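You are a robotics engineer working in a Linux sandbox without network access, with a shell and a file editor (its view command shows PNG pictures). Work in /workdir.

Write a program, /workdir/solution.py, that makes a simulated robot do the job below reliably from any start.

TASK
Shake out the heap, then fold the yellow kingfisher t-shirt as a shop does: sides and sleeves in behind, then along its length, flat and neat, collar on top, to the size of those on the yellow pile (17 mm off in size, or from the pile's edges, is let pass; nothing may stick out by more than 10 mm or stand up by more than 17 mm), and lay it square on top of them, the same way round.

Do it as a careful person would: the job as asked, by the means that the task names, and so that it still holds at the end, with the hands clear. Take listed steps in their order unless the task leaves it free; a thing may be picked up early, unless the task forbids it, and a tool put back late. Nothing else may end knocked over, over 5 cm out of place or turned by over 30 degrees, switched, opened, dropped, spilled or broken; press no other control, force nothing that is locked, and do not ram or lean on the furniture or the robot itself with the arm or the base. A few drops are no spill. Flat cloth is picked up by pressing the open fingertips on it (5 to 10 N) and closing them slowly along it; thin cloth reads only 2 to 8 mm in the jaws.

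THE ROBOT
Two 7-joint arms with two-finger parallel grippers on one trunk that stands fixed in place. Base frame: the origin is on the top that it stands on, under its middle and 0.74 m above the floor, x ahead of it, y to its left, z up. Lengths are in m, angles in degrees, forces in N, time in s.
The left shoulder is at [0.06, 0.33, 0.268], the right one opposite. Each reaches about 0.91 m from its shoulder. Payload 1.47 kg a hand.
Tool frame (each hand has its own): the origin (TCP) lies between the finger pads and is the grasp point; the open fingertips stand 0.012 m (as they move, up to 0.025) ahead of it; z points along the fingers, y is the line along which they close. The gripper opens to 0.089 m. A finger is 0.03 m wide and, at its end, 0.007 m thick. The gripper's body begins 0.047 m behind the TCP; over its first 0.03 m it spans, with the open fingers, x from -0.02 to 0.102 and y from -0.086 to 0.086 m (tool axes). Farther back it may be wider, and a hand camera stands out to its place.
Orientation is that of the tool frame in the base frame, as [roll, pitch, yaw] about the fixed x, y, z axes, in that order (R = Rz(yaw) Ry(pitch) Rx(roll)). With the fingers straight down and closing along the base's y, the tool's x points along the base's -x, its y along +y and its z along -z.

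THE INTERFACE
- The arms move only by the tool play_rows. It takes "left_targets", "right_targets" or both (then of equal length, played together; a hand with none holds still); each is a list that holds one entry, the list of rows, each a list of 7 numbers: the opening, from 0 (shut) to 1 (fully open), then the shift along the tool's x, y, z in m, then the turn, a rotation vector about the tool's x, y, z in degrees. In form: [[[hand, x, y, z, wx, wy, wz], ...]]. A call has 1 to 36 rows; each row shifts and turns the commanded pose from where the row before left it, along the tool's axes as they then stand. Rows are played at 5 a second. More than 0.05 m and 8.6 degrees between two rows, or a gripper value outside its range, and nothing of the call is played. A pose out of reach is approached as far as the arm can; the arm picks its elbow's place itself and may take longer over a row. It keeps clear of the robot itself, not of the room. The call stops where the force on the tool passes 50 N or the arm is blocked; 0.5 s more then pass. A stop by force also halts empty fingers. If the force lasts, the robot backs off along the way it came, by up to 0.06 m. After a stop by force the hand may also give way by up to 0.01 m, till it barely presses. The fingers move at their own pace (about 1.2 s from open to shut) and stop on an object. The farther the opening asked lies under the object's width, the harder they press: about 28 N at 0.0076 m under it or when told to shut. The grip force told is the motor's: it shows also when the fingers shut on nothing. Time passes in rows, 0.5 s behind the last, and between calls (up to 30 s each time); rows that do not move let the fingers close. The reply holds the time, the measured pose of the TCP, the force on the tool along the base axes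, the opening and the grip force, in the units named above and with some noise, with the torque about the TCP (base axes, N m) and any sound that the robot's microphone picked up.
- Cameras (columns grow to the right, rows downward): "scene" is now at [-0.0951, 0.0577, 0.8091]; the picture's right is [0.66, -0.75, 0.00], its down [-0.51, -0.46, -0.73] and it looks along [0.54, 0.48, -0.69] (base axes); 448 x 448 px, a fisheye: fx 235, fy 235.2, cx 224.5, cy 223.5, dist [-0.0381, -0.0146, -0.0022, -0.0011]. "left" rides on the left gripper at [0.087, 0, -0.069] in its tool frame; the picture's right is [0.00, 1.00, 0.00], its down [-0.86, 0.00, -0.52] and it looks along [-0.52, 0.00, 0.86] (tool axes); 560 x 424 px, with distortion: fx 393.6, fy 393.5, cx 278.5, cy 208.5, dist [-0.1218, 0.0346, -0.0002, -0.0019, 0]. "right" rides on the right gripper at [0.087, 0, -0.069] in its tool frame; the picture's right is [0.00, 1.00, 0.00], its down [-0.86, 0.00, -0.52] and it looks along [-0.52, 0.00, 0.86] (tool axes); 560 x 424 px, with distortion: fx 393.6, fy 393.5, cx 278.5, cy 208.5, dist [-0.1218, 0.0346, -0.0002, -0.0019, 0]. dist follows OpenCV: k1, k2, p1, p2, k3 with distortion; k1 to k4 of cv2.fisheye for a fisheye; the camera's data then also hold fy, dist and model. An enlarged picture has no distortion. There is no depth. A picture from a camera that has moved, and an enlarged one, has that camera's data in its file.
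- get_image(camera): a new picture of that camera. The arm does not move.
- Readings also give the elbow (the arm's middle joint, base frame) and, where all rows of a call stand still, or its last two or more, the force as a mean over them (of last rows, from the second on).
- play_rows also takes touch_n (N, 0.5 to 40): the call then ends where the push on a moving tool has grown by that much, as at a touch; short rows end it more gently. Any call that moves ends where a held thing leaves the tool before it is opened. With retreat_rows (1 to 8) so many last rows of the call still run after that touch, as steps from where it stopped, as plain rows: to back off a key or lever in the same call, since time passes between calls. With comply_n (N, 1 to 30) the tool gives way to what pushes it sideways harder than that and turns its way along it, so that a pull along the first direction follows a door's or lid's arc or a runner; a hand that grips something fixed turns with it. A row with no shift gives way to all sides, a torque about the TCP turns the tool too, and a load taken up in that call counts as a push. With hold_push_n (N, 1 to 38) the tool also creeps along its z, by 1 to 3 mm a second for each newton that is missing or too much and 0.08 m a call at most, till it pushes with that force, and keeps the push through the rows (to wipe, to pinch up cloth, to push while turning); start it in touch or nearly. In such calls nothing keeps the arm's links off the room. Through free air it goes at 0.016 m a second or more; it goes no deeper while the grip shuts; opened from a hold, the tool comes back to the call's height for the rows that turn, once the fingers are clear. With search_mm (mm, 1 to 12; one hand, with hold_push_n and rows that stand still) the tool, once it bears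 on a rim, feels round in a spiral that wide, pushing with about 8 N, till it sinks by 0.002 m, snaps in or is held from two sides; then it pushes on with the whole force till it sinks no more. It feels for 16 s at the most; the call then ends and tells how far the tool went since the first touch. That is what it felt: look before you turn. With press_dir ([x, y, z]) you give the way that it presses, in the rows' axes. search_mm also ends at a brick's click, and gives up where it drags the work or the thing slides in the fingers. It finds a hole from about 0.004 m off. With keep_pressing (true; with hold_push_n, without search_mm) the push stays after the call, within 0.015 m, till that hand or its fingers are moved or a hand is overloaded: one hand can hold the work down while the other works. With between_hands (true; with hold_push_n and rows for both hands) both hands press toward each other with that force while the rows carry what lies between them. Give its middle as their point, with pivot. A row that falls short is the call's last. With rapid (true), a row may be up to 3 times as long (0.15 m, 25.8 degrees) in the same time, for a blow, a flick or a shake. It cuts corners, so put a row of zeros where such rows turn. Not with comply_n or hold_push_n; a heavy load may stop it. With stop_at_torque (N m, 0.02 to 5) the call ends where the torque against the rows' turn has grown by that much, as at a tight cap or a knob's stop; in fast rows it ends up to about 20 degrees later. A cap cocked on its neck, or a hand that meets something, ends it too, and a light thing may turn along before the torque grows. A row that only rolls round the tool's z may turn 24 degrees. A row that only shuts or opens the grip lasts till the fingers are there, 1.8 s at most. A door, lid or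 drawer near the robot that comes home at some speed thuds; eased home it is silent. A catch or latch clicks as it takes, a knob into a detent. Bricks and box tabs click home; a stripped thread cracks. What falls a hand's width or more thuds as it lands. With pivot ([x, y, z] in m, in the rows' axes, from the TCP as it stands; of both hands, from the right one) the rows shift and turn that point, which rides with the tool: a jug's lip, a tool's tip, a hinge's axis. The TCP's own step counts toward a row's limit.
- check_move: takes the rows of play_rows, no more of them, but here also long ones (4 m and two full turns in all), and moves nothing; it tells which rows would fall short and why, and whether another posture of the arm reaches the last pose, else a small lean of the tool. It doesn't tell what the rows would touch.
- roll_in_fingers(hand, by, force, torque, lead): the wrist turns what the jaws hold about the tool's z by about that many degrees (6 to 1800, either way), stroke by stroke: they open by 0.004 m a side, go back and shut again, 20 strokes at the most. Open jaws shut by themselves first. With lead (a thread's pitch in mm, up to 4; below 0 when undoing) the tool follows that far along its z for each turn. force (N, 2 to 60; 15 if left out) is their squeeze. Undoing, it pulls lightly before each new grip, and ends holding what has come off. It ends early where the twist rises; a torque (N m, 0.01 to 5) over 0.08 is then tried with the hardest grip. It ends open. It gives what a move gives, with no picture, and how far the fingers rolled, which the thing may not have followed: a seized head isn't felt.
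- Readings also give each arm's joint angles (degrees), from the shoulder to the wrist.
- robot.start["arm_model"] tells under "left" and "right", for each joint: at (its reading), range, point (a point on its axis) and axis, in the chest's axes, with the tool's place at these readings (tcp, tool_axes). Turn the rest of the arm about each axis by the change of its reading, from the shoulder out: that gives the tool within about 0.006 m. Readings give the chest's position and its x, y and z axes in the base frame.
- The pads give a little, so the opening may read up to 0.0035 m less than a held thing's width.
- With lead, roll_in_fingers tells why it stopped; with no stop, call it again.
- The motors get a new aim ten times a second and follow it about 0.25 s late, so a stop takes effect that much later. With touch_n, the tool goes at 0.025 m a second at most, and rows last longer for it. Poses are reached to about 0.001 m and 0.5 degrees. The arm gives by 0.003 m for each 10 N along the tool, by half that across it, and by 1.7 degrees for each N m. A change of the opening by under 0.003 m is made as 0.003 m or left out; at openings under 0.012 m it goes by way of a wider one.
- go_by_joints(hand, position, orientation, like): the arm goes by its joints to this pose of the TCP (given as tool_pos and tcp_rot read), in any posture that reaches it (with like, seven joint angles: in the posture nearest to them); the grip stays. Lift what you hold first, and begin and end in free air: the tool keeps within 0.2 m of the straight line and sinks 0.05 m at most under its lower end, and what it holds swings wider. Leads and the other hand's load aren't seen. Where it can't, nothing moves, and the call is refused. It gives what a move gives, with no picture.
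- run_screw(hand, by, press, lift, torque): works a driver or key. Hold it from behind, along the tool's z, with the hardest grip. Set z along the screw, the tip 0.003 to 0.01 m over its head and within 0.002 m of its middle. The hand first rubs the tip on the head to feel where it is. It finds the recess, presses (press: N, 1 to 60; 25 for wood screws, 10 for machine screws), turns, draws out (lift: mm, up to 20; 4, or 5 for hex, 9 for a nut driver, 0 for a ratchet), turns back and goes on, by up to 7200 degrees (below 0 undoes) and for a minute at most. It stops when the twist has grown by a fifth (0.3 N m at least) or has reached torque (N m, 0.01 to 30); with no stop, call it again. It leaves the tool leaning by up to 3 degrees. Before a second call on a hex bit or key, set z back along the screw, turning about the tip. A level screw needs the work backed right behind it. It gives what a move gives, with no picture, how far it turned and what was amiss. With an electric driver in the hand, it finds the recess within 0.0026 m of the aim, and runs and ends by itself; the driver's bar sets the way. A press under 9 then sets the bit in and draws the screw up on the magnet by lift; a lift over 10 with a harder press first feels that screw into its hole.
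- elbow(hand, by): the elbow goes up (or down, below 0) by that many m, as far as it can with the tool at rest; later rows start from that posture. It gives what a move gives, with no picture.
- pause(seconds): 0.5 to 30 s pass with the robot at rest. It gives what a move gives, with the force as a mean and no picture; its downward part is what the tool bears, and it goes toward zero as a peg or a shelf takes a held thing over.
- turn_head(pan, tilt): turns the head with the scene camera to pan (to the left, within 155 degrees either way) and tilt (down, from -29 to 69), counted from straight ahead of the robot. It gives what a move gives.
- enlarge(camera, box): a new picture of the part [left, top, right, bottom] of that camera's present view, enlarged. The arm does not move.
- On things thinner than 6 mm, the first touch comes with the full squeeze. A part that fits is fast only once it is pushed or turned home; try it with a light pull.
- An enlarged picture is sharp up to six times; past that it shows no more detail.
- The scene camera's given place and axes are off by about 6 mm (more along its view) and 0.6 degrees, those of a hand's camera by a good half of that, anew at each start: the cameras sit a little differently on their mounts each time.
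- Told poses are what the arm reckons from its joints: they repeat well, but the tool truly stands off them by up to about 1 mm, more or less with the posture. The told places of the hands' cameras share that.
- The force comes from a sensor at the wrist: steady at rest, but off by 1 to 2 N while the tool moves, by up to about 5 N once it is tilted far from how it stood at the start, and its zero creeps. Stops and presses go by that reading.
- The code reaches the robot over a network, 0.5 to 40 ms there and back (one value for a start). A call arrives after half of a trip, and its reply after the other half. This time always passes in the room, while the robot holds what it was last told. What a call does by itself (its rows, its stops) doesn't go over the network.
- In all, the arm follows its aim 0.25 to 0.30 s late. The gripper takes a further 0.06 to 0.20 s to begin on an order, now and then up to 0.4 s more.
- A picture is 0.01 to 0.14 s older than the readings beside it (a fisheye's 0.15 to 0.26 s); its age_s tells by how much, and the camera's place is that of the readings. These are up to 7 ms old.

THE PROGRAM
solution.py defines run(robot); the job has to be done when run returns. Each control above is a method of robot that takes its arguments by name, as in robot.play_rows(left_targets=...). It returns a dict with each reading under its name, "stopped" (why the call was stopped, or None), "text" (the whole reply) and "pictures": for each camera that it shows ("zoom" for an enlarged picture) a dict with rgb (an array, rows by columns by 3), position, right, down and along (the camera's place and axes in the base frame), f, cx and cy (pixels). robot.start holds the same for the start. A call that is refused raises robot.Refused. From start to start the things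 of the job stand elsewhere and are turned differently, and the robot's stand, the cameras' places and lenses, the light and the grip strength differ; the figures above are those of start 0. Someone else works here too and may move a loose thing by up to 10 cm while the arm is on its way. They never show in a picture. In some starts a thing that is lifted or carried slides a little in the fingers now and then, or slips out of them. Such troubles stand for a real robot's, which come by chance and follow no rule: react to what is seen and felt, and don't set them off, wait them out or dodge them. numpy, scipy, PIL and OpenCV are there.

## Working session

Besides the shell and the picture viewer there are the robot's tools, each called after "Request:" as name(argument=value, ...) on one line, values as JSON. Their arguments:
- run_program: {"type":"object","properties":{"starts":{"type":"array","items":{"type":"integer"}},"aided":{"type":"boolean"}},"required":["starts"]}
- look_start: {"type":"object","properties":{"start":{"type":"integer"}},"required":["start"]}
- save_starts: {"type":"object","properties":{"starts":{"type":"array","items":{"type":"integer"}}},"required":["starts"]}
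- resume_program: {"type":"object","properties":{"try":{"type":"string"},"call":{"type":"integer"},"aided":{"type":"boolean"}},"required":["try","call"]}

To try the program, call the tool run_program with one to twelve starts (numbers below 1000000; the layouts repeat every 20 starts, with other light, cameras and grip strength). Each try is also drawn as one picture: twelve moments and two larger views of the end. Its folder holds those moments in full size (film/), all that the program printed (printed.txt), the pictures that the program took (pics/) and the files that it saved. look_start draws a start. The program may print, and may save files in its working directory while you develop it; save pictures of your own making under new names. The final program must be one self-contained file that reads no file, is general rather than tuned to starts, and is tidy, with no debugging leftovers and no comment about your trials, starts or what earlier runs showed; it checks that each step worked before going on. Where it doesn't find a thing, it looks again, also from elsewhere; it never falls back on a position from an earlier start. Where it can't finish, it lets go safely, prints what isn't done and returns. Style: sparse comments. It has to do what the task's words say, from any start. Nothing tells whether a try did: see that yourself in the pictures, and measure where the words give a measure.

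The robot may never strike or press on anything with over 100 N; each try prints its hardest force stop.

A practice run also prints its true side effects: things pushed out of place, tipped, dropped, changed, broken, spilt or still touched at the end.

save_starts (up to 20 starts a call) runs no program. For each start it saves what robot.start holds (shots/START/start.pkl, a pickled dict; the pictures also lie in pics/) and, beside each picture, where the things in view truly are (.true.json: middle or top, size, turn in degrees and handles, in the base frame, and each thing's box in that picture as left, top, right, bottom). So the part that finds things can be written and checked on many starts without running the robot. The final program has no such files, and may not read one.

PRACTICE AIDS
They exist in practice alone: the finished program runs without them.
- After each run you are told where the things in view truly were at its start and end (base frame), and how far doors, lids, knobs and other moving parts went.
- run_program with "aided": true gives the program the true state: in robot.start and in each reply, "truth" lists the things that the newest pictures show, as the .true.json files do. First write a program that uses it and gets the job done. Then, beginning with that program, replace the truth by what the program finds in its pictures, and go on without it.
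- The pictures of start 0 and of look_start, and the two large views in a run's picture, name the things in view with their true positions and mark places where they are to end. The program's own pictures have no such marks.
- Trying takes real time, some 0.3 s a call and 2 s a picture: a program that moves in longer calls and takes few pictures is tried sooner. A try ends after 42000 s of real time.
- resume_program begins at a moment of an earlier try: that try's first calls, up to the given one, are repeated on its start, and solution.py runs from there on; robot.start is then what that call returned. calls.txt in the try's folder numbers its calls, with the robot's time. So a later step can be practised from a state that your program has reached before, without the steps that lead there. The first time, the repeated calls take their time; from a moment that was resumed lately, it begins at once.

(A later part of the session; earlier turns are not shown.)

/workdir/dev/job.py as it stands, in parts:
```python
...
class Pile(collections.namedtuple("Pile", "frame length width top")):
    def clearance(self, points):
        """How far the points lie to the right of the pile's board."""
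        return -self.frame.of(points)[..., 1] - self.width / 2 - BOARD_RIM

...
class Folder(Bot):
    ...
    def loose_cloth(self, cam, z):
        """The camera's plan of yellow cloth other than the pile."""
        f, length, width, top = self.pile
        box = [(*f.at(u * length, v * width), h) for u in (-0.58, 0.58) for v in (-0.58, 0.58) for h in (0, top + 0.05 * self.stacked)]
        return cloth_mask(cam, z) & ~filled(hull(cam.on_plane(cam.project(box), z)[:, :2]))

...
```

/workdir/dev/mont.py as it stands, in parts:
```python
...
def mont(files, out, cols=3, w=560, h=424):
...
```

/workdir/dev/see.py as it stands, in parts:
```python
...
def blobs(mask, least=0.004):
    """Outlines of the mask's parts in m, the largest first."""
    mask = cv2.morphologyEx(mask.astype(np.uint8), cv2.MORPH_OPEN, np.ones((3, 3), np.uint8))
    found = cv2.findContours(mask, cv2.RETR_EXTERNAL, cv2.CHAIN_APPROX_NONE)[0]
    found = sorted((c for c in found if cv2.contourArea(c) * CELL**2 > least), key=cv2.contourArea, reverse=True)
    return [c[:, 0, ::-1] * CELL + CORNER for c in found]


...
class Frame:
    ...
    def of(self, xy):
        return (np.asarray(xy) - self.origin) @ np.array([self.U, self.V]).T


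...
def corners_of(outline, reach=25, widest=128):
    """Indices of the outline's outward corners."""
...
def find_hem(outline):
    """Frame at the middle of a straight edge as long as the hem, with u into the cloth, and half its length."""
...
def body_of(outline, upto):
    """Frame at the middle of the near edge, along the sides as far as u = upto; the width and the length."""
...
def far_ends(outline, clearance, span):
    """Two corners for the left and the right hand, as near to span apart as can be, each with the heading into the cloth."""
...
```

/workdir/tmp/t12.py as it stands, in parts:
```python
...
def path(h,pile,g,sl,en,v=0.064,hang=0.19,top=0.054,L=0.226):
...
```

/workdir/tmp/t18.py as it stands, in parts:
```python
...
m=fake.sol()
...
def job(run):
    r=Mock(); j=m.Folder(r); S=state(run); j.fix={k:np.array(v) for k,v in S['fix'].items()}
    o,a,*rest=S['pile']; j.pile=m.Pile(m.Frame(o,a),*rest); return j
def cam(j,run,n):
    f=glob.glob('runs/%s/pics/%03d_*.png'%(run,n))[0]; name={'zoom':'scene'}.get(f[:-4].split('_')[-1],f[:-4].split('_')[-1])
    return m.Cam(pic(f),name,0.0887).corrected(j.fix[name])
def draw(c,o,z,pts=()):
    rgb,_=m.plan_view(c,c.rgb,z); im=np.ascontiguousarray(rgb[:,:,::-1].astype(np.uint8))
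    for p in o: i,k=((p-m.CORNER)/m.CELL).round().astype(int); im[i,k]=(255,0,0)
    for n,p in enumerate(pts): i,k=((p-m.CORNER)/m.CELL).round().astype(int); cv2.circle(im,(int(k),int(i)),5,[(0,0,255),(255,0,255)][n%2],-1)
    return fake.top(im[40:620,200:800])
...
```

View /workdir/tmp/m.jpg

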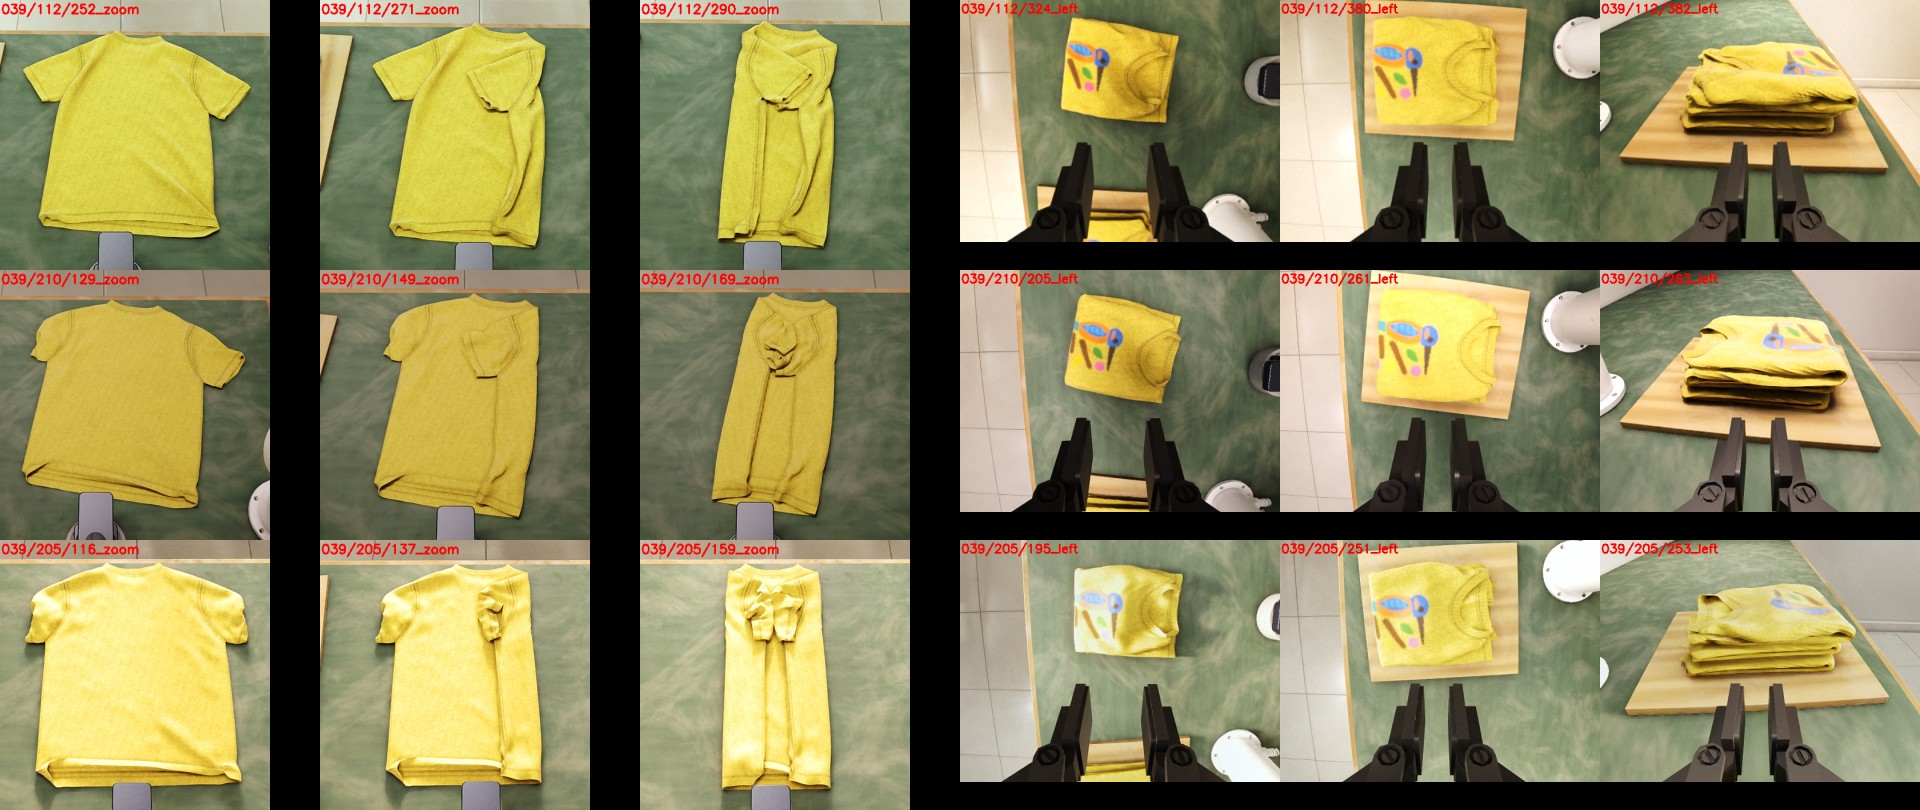

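```bash
cd /workdir && ls runs/039_start204/pics/*.png | sed 's/.*pics\///' | tr '\n' ' ' | cut -c1-1500; echo; ls runs/039_start112/pics/*.png | sed 's/.*pics\///' | tr '\n' ' ' | cut -c1-2200; cat dev/mont.py
```

```text
000_left.png 000_right.png 000_scene.png 005_scene.png 006_zoom.png 007_zoom.png 009_right.png 012_right.png 016_left.png 019_left.png 021_left.png 024_left.png 026_scene.png 027_zoom.png 029_left.png 036_zoom.png 038_left.png 039_right.png 055_zoom.png 063_scene.png 064_zoom.png 069_zoom.png 071_left.png 072_right.png 077_zoom.png 085_scene.png 086_zoom.png 091_zoom.png 093_left.png 094_right.png 099_zoom.png 107_scene.png 108_zoom.png 110_left.png 116_zoom.png 118_left.png 119_right.png 127_zoom.png 134_scene.png 135_zoom.png 137_left.png 143_zoom.png 145_left.png 146_right.png 153_zoom.png 160_scene.png 161_zoom.png 163_left.png 169_zoom.png 171_left.png 172_right.png 180_zoom.png 187_scene.png 188_zoom.png 192_zoom.png 194_left.png 195_right.png 199_right.png 204_right.png 207_scene.png 213_scene.png 214_zoom.png 216_right.png 221_zoom.png 223_left.png 224_right.png 233_zoom.png 240_scene.png 241_zoom.png 243_left.png 248_zoom.png 250_left.png 251_right.png 259_zoom.png 266_scene.png 267_zoom.png 269_left.png 274_zoom.png 276_left.png 277_right.png 284_zoom.png 290_scene.png 291_zoom.png 293_left.png 298_zoom.png 299_scene.png 304_scene.png 305_zoom.png 307_left.png 312_zoom.png 314_left.png 315_right.png 321_zoom.png 328_scene.png 329_zoom.png 331_right.png 336_zoom.png 338_left.png 339_right.png 351_zoom.png 357_scene.png 358_zoom.png 360_left.png 365_zoom.png 367_left.png 368_right.png 374_zoom.png 381_scene.png 382_zoom.png 384_left.png 389_zoom.png 391_left.png 392_r

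000_left.png 000_right.png 000_scene.png 005_scene.png 006_zoom.png 007_zoom.png 009_right.png 012_right.png 016_left.png 018_left.png 021_left.png 024_left.png 026_scene.png 027_zoom.png 029_left.png 036_zoom.png 038_left.png 039_right.png 055_zoom.png 063_scene.png 064_zoom.png 069_zoom.png 071_left.png 072_right.png 077_zoom.png 085_scene.png 086_zoom.png 091_zoom.png 093_left.png 094_right.png 101_zoom.png 109_scene.png 110_zoom.png 114_zoom.png 116_left.png 118_right.png 123_zoom.png 130_scene.png 131_zoom.png 135_zoom.png 137_left.png 138_right.png 143_zoom.png 150_scene.png 151_zoom.png 153_left.png 159_zoom.png 161_left.png 162_right.png 169_zoom.png 176_scene.png 177_zoom.png 179_left.png 184_zoom.png 186_left.png 187_right.png 197_zoom.png 204_scene.png 205_zoom.png 209_zoom.png 211_left.png 212_right.png 217_zoom.png 224_scene.png 225_zoom.png 229_zoom.png 231_left.png 232_right.png 237_zoom.png 243_scene.png 244_zoom.png 251_scene.png 252_zoom.png 256_zoom.png 258_right.png 259_left.png 270_scene.png 271_zoom.png 275_zoom.png 277_left.png 278_right.png 289_scene.png 290_zoom.png 294_zoom.png 296_left.png 297_right.png 300_zoom.png 302_left.png 303_right.png 309_scene.png 310_zoom.png 317_left.png 319_left.png 321_scene.png 322_zoom.png 324_left.png 329_zoom.png 331_left.png 332_right.png 334_left.png 335_right.png 337_zoom.png 339_zoom.png 342_left.png 343_right.png 348_left.png 350_left.png 380_left.png 382_left.png 386_left.png 388_scene.png 
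import sys, cv2, numpy as np, glob, os
def mont(files, out, cols=3, w=560, h=424):
    ims=[]
    for f in files:
        im=cv2.imread(f) if isinstance(f,str) else f
        s=min(w/im.shape[1],h/im.shape[0]); im=cv2.resize(im,None,fx=s,fy=s,interpolation=cv2.INTER_AREA if s<1 else cv2.INTER_CUBIC)
        c=np.zeros((h,w,3),np.uint8); c[:im.shape[0],:im.shape[1]]=im[:h,:w]
        if isinstance(f,str):
            p=f.split('/'); lab=(p[-3][-11:]+' ' if len(p)>2 and p[-2] in('pics','film') else (p[-2][-11:]+' ' if len(p)>1 else ''))+p[-1][:-4]
            cv2.putText(c,lab,(3,13),0,0.42,(0,0,0),3); cv2.putText(c,lab,(3,13),0,0.42,(255,255,255),1)
        ims.append(c)
    while len(ims)%cols: ims.append(np.zeros((h,w,3),np.uint8))
    cv2.imwrite(out,np.vstack([np.hstack(ims[i:i+cols]) for i in range(0,len(ims),cols)]),[cv2.IMWRITE_JPEG_QUALITY,90])
if __name__=="__main__":
    cols,w,h=map(int,sys.argv[1:4]); mont(sys.argv[4:],'/workdir/tmp/m.jpg',cols,w,h)
```

```bash
cd /workdir && A=runs/039_start204/pics; B=runs/039_start112/pics; python3 dev/mont.py 6 320 320 $A/055_zoom.png $A/064_zoom.png $A/077_zoom.png $A/086_zoom.png $A/099_zoom.png $A/108_zoom.png $B/055_zoom.png $B/064_zoom.png $B/077_zoom.png $B/086_zoom.png $B/101_zoom.png $B/110_zoom.png  $B/197_zoom.png $B/205_zoom.png $B/217_zoom.png $B/225_zoom.png $B/237_zoom.png $B/244_zoom.png; grep -n "hem misfit\|hem laid" runs/039_start204/log.txt | head; grep -A3 "hem laid" runs/039_start204/log.txt | cut -c1-220
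```

```text
43:hem misfit 0.16
45:hem misfit 0.16
58:## hem laid t=102.3 real=1255 
68:hem misfit 0.08
69:hem misfit 0.08
82:## hem laid t=137.2 real=1732 
91:hem misfit 0.3
92:hem misfit 0.3
118:hem misfit 0.3
119:hem misfit 0.3
## hem laid t=102.3 real=1255 
    l [0.4972, 0.1283, 0.0424] [-0.0, -0.0, -0.0] F [-0.3, -0.2, 0.1] op 0.0028 17.5 elb 0.2031 
    r [0.2021, 0.1314, 0.0429] [180.0, 0.0, 0.0] F [0.1, -0.4, 0.1] op 0.0024 26.9 elb -0.0061 
    T [[0.505, 0.128, 0.023], [0.196, 0.132, 0.028], [0.181, -0.11, 0.001], [0.551, -0.112, 0.007]] neck [0.338, -0.163, 0.002] open 0.73 top 0.042
--
## hem laid t=137.2 real=1732 
    l [0.1496, 0.1202, 0.0312] [84.0, -35.0, 3.0] F [0.1, -0.3, 1.8] op 0.002 23.5 elb 0.0981 
    r [0.1214, -0.1744, 0.0302] [85.0, -34.0, 3.0] F [0.3, 0.0, 1.2] op 0.0028 20.3 elb 0.0411 
    T [[0.109, -0.184, 0.014], [0.141, 0.122, 0.018], [0.461, 0.176, 0.008], [0.389, -0.288, 0.004]] neck [0.517, -0.067, 0.002] open 0.94 top 0.023
```

View /workdir/tmp/m.jpg

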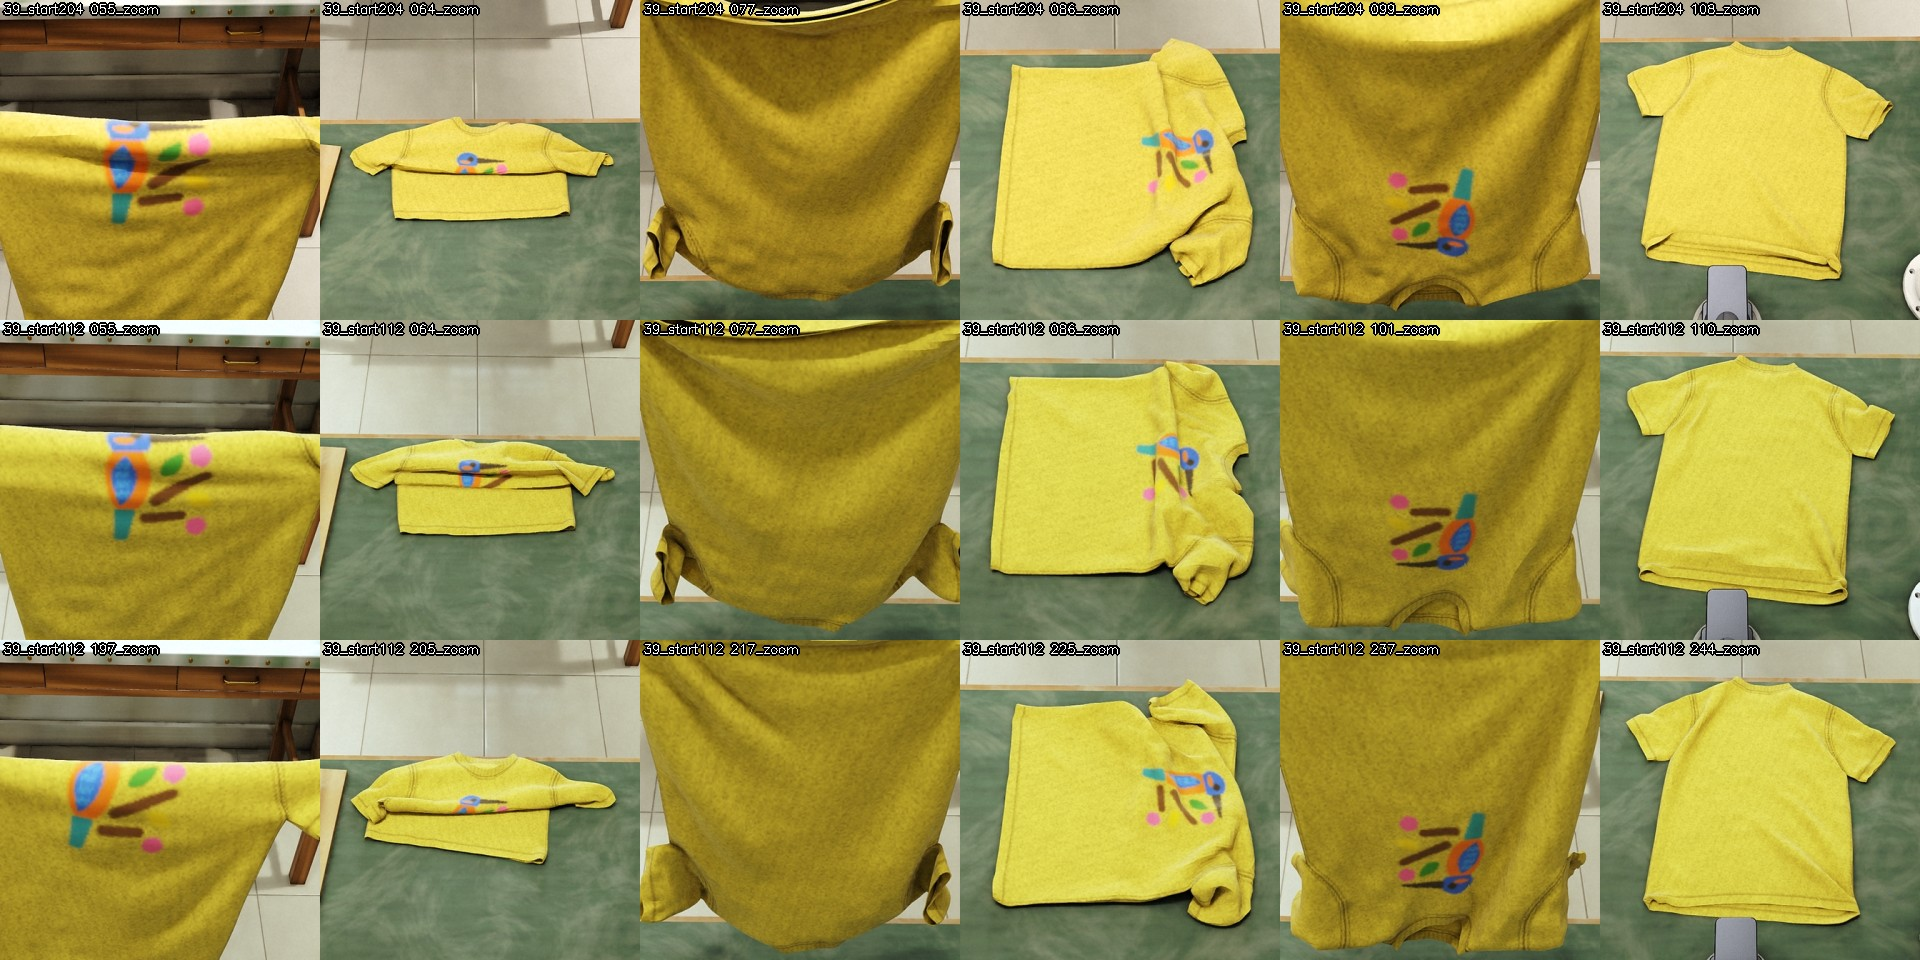

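```bash
cd /workdir && cat tmp/t18.py | head -40; cat dev/fake.py
```

```text
import sys,ast; sys.path.insert(0,'/workdir/dev')
from mock import *
import mont
m=fake.sol()
def state(run):
    l=[l for l in open('runs/%s/log.txt'%run) if l.startswith('STATE')][0]; return ast.literal_eval(l[l.index('{'):])
def job(run):
    r=Mock(); j=m.Folder(r); S=state(run); j.fix={k:np.array(v) for k,v in S['fix'].items()}
    o,a,*rest=S['pile']; j.pile=m.Pile(m.Frame(o,a),*rest); return j
def cam(j,run,n):
    f=glob.glob('runs/%s/pics/%03d_*.png'%(run,n))[0]; name={'zoom':'scene'}.get(f[:-4].split('_')[-1],f[:-4].split('_')[-1])
    return m.Cam(pic(f),name,0.0887).corrected(j.fix[name])
def draw(c,o,z,pts=()):
    rgb,_=m.plan_view(c,c.rgb,z); im=np.ascontiguousarray(rgb[:,:,::-1].astype(np.uint8))
    for p in o: i,k=((p-m.CORNER)/m.CELL).round().astype(int); im[i,k]=(255,0,0)
    for n,p in enumerate(pts): i,k=((p-m.CORNER)/m.CELL).round().astype(int); cv2.circle(im,(int(k),int(i)),5,[(0,0,255),(255,0,255)][n%2],-1)
    return fake.top(im[40:620,200:800])
if __name__=="__main__":
    ims=[]
    for run,ns in (('030_start0',(26,62,83)),('030_start5',(26,61,88,114,134,153)),('030_start1',(157,238,273))):
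        j=job(run)
        for n in ns:
            c=cam(j,run,n); o=m.blobs(j.loose_cloth(c,0.005))[0]; ims.append(draw(c,o,0.005,[p for p,a in m.far_ends(o)]))
    f,l,w=m.folded_shirt(m.hull(o)); print(f.origin,f.angle,l,w)
    mont.mont(ims,'tmp/m.jpg',6,320,310)
import pickle, importlib.util, sys
def sol():
    sp=importlib.util.spec_from_file_location('sol','/workdir/solution.py'); m=importlib.util.module_from_spec(sp); sp.loader.exec_module(m); m.log=print; return m
class R:
    start=pickle.load(open('/workdir/shots/1/start.pkl','rb'))

import numpy as np
def diag(m, b, h, goals, twist=0, flip=0, every=2):
    A=b.arms[h]; g=np.array(goals,float)
    rows=[g[0]]+b.route({h:g},0.04,10,start={h:g[0]})[h]
    q=A.postures(g[0],[g[0][3]+flip],[twist])
    for i,row in enumerate(rows):
        q,miss=A.toward(q,row[:3],(m.frame(*row[3:6])@m.rz(-flip))[None],3)
        c=A.balls(q)
        if i%every==0:
            print(i,row[:6].round(2),q[0].round(),'miss %.3f elb %.2f,%.2f base %.3f pole %.3f cam %.3f'%(miss[0],c[0,3,0],c[0,3,2],(np.linalg.norm(c[0,8:,:2]-m.SHOULDER[h],axis=1)-A.RADII[8:]-0.07).min(),(np.linalg.norm(c[0,2:,:2],axis=1)-A.RADII[2:]).min()-0.04,c[0,-1,2]))

import json, cv2, glob
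def load(m, path, fix=None, op=0.0887):
    path=path[:-4]; d=json.load(open(path+'.json')); d['rgb']=cv2.imread(path+'.png')[:,:,::-1].copy(); n=path.split('_')[-1]; n={'zoom':'scene'}.get(n,n)
    c=m.Cam(d,n,op)
    return c.corrected(fix[n]) if fix else c
def top(a):
    a=np.asarray(a)
    return np.ascontiguousarray(a[::-1,::-1])
```

```bash
cd /workdir && cat > tmp/t30.py <<'E'
import sys; sys.path.insert(0,'/workdir/tmp')
from t18 import *
ims=[]
for run,ns in (('039_start204',(108,)),('039_start112',(110,244,252)),('039_start210',(129,)),('039_start205',(116,))):
    j=job(run)
    for n in ns:
        c=cam(j,run,n); o=m.blobs(j.loose_cloth(c,0.005))[0]
        h=m.find_hem(o); f,w,l=m.body_of(o,0.22); uv=f.of(o)
        print(run,n,h and (h[0].origin.round(3),round(h[0].angle,1),round(h[1],3)), f.origin.round(3), round(f.angle,1), round(w,3), round(l,3), j.pile.clearance(o).min())
        ims.append(draw(c,o,0.005,o[m.corners_of(o)]))
mont.mont(ims,'tmp/m.jpg',3,600,580)
E
python3 tmp/t30.py
```

```text
hem misfit 0.3
039_start204 108 None [ 0.09  -0.017] -7.4 0.323 0.443 0.058067616661456316
hem misfit 0.3
039_start112 110 (array([ 0.472, -0.159]), -205.5, np.float64(0.151)) [ 0.089 -0.014] -8.2 0.317 0.445 0.06533850451192333
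hem misfit 0.2
039_start112 244 (array([ 0.106, -0.027]), -1.3, np.float64(0.155)) [ 0.095 -0.019] -3.9 0.312 0.448 0.05158069239305176
hem misfit 0.21
039_start112 252 (array([ 0.107, -0.027]), -0.9, np.float64(0.155)) [ 0.095 -0.019] -3.8 0.312 0.448 0.04963412556767945
hem misfit 0.2
039_start210 129 (array([ 0.1  , -0.026]), -7.7, np.float64(0.153)) [ 0.091 -0.018] -9.1 0.323 0.441 0.10388877744054742
hem misfit 0.25
039_start205 116 (array([ 0.111, -0.01 ]), -3.0, np.float64(0.163)) [ 0.094 -0.01 ] 0.3 0.325 0.441 0.0917384932649036
```

View /workdir/tmp/m.jpg

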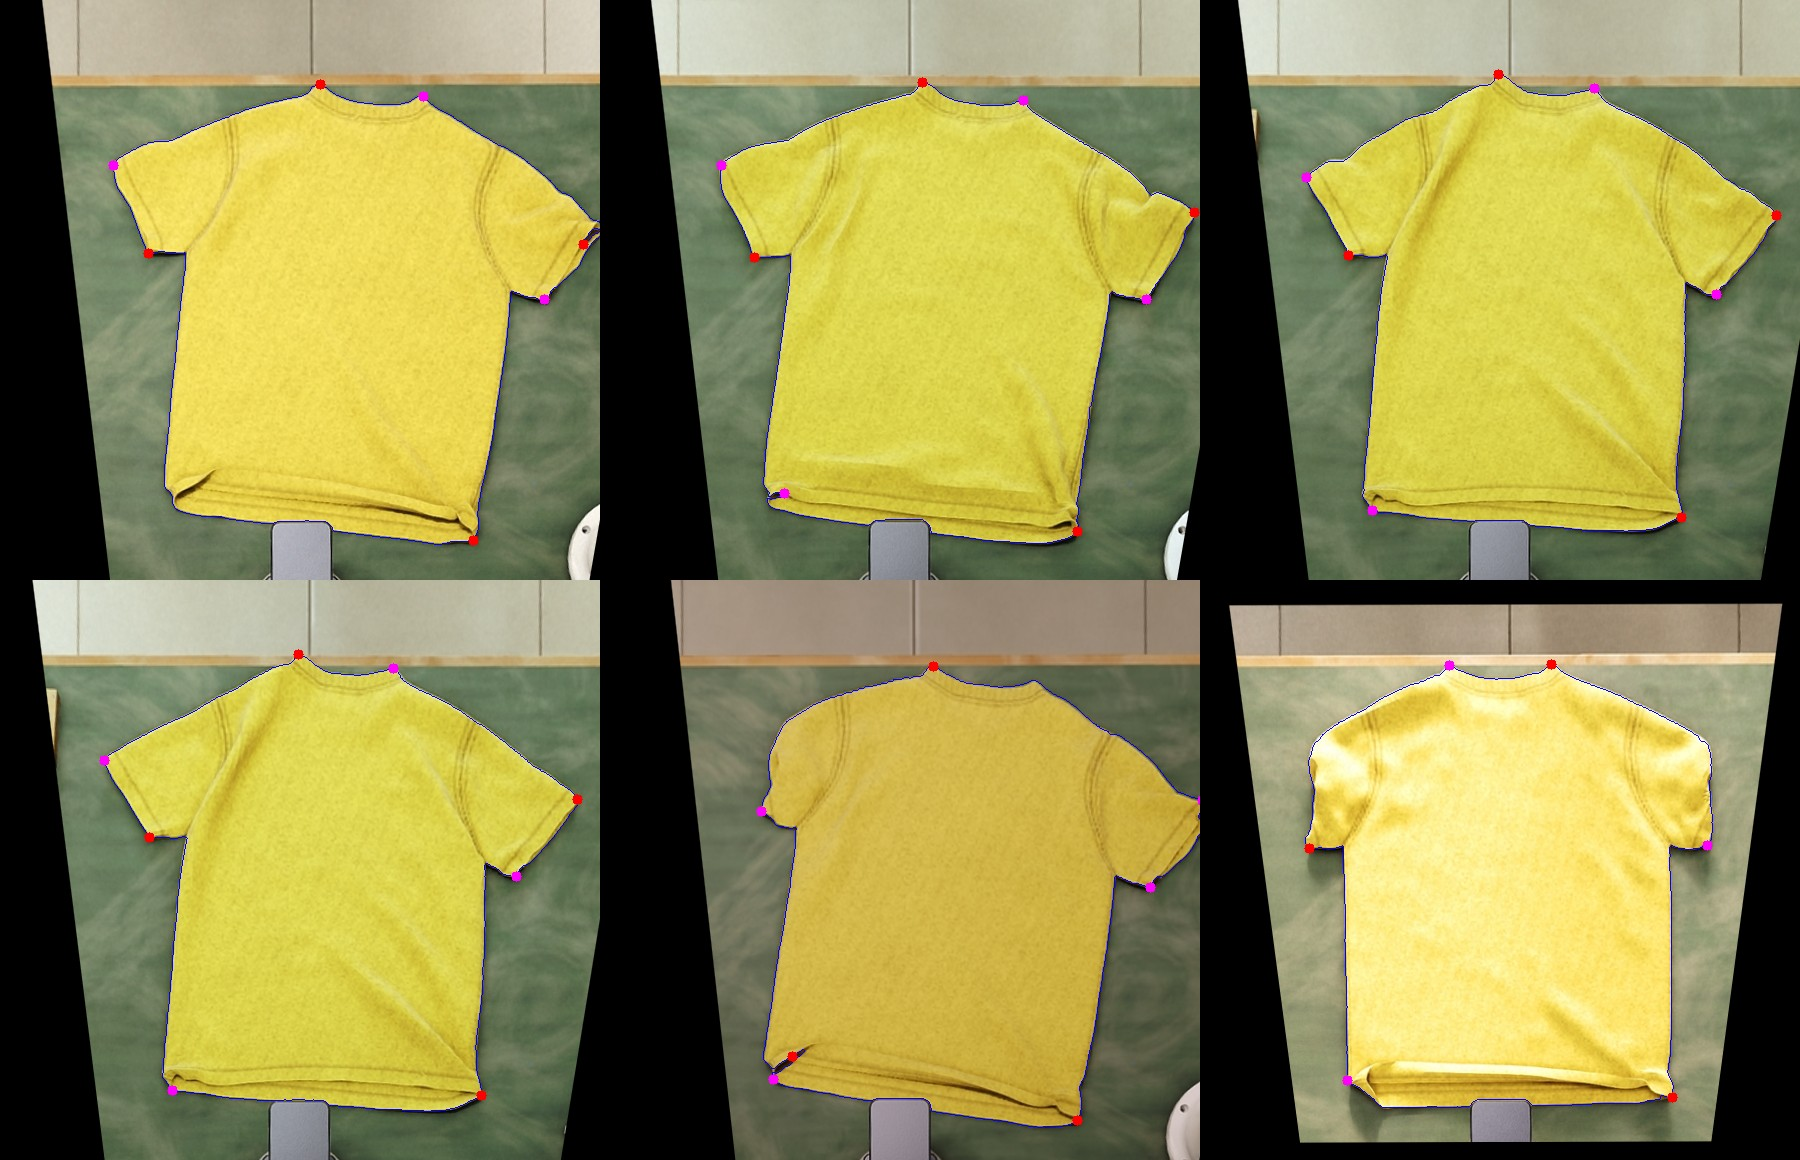

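```bash
cd /workdir && cat > tmp/t31.py <<'E'
import sys; sys.path.insert(0,'/workdir/tmp')
from t18 import *
ims=[]
for run,ns in (('039_start204',(135,161,188,214,241,267,291,305,329,358,382)),('039_start112',(131,151,177))):
    j=job(run)
    for n in ns:
        c=cam(j,run,n); o=m.blobs(j.loose_cloth(c,0.005))[0]
        im=draw(c,o,0.005,[p for p,a in m.far_ends(o,j.pile.clearance,1.0)]); cv2.putText(im,str(n),(5,30),0,1,(0,0,255),2); ims.append(im)
mont.mont(ims,'tmp/m.jpg',5,390,377)
E
python3 tmp/t31.py; grep -A3 "cuffs laid\|## stretched" runs/039_start204/log.txt | grep -E "##|  T " | cut -c1-200
```

```text
## stretched 0.255 t=63.3 real=468 
    T [[0.413, 0.12, 0.196], [0.408, -0.167, 0.197], [0.419, -0.273, 0.465], [0.418, 0.215, 0.469]] neck [0.422, -0.023, 0.396] open 0.17 top 0.486
## cuffs laid t=71.1 real=636 
    T [[0.323, 0.13, 0.002], [0.33, -0.178, 0.008], [0.448, -0.264, 0.004], [0.453, 0.203, 0.012]] neck [0.525, -0.03, 0.005] open 0.49 top 0.037
## stretched 0.233 t=171.2 real=2191 
    T [[0.381, 0.037, 0.24], [0.414, 0.213, 0.421], [0.452, 0.03, 0.25], [0.398, -0.252, 0.38]] neck [0.464, -0.192, 0.384] open 0.25 top 0.488
## cuffs laid t=178.8 real=2383 
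    T [[0.3, 0.041, 0.002], [0.2, 0.198, 0.002], [0.328, 0.02, 0.009], [0.189, -0.236, 0.009]] neck [0.223, -0.181, 0.005] open 0.41 top 0.038
## stretched 0.166 t=208.3 real=2881 
    T [[0.432, 0.12, 0.325], [0.44, 0.151, 0.34], [0.489, -0.069, 0.221], [0.357, -0.137, 0.343]] neck [0.403, -0.195, 0.424] open 0.22 top 0.492
## cuffs laid t=216.0 real=3156 
    T [[0.233, 0.142, 0.001], [0.265, 0.152, 0.001], [0.369, -0.114, 0.011], [0.142, -0.149, 0.003]] neck [0.216, -0.166, 0.014] open 0.45 top 0.052
## stretched 0.201 t=248.8 real=3645 
    T [[0.393, 0.109, 0.328], [0.409, 0.152, 0.398], [0.453, -0.19, 0.381], [0.342, -0.154, 0.334]] neck [0.384, -0.214, 0.476] open 0.22 top 0.493
## cuffs laid t=256.6 real=3932 
    T [[0.206, 0.112, 0.002], [0.208, 0.152, 0.002], [0.269, -0.194, 0.001], [0.113, -0.148, 0.008]] neck [0.203, -0.211, 0.035] open 0.38 top 0.054
## stretched 0.214 t=328.0 real=5095 
    T [[0.433, 0.181, 0.421], [0.405, 0.151, 0.364], [0.459, -0.112, 0.374], [0.412, -0.079, 0.243]] neck [0.398, -0.231, 0.447] open 0.21 top 0.486
## cuffs laid t=336.5 real=5376 
    T [[0.258, 0.17, 0.004], [0.19, 0.158, 0.002], [0.252, -0.115, 0.005], [0.302, -0.113, 0.002]] neck [0.201, -0.212, 0.021] open 0.34 top 0.05
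## stretched 0.183 t=370.9 real=5921 
    T [[0.429, 0.159, 0.463], [0.399, 0.152, 0.211], [0.379, -0.042, 0.051], [0.418, -0.208, 0.476]] neck [0.421, -0.189, 0.238] open 0.15 top 0.492
## cuffs laid t=379.4 real=6008 
    T [[0.466, 0.154, 0.015], [0.362, 0.181, 0.006], [0.191, -0.036, 0.004], [0.448, -0.195, 0.016]] neck [0.378, -0.206, 0.002] open 0.66 top 0.036
## stretched 0.205 t=411.4 real=6151 
    T [[0.372, 0.156, 0.466], [0.371, 0.089, 0.338], [0.435, -0.231, 0.476], [0.453, 0.1, 0.181]] neck [0.437, -0.126, 0.245] open 0.22 top 0.495
## cuffs laid t=419.2 real=6226 
    T [[0.191, 0.149, 0.029], [0.148, 0.099, 0.006], [0.252, -0.218, 0.012], [0.428, 0.1, 0.008]] neck [0.326, -0.132, 0.002] open 0.5 top 0.049
## stretched 0.180 t=466.8 real=6407 
    T [[0.428, 0.035, 0.185], [0.404, -0.237, 0.254], [0.496, -0.177, 0.391], [0.425, 0.154, 0.475]] neck [0.449, -0.091, 0.387] open 0.21 top 0.487
## cuffs laid t=474.5 real=6462 
    T [[0.322, 0.042, 0.002], [0.386, -0.234, 0.005], [0.565, -0.17, 0.013], [0.453, 0.141, 0.014]] neck [0.519, -0.095, 0.007] open 0.43 top 0.048
## stretched 0.243 t=512.7 real=6628 
    T [[0.363, -0.085, 0.287], [0.435, -0.275, 0.472], [0.478, -0.062, 0.225], [0.366, 0.215, 0.423]] neck [0.436, 0.153, 0.345] open 0.31 top 0.486
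## cuffs laid t=520.5 real=6690 
    T [[0.222, -0.094, 0.002], [0.253, -0.264, 0.01], [0.398, -0.058, 0.008], [0.184, 0.215, 0.006]] neck [0.263, 0.153, 0.001] open 0.54 top 0.041
## stretched 0.196 t=548.0 real=6811 
    T [[0.361, -0.136, 0.259], [0.396, -0.265, 0.407], [0.462, -0.118, 0.277], [0.357, 0.154, 0.392]] neck [0.456, 0.107, 0.391] open 0.27 top 0.49
## cuffs laid t=555.9 real=6934 
    T [[0.237, -0.154, 0.002], [0.195, -0.253, 0.002], [0.283, -0.122, 0.006], [0.177, 0.157, 0.007]] neck [0.208, 0.095, 0.003] open 0.36 top 0.052
## stretched 0.172 t=591.1 real=7170 
    T [[0.375, -0.146, 0.244], [0.449, -0.231, 0.392], [0.47, -0.117, 0.27], [0.358, 0.137, 0.383]] neck [0.463, 0.104, 0.402] open 0.25 top 0.494
## cuffs laid t=599.0 real=7259 
    T [[0.252, -0.165, 0.002], [0.232, -0.229, 0.001], [0.291, -0.128, 0.005], [0.19, 0.148, 0.004]] neck [0.209, 0.095, 0.004] open 0.36 top 0.049
## stretched 0.150 t=633.9 real=7427 
    T [[0.383, -0.13, 0.209], [0.385, -0.208, 0.31], [0.443, -0.174, 0.482], [0.352, 0.127, 0.402]] neck [0.498, 0.055, 0.441] open 0.26 top 0.502
## cuffs laid t=641.9 real=7510 
    T [[0.305, -0.152, 0.002], [0.243, -0.191, 0.005], [0.262, -0.162, 0.014], [0.182, 0.127, 0.013]] neck [0.284, 0.053, 0.002] open 0.4 top 0.05
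```

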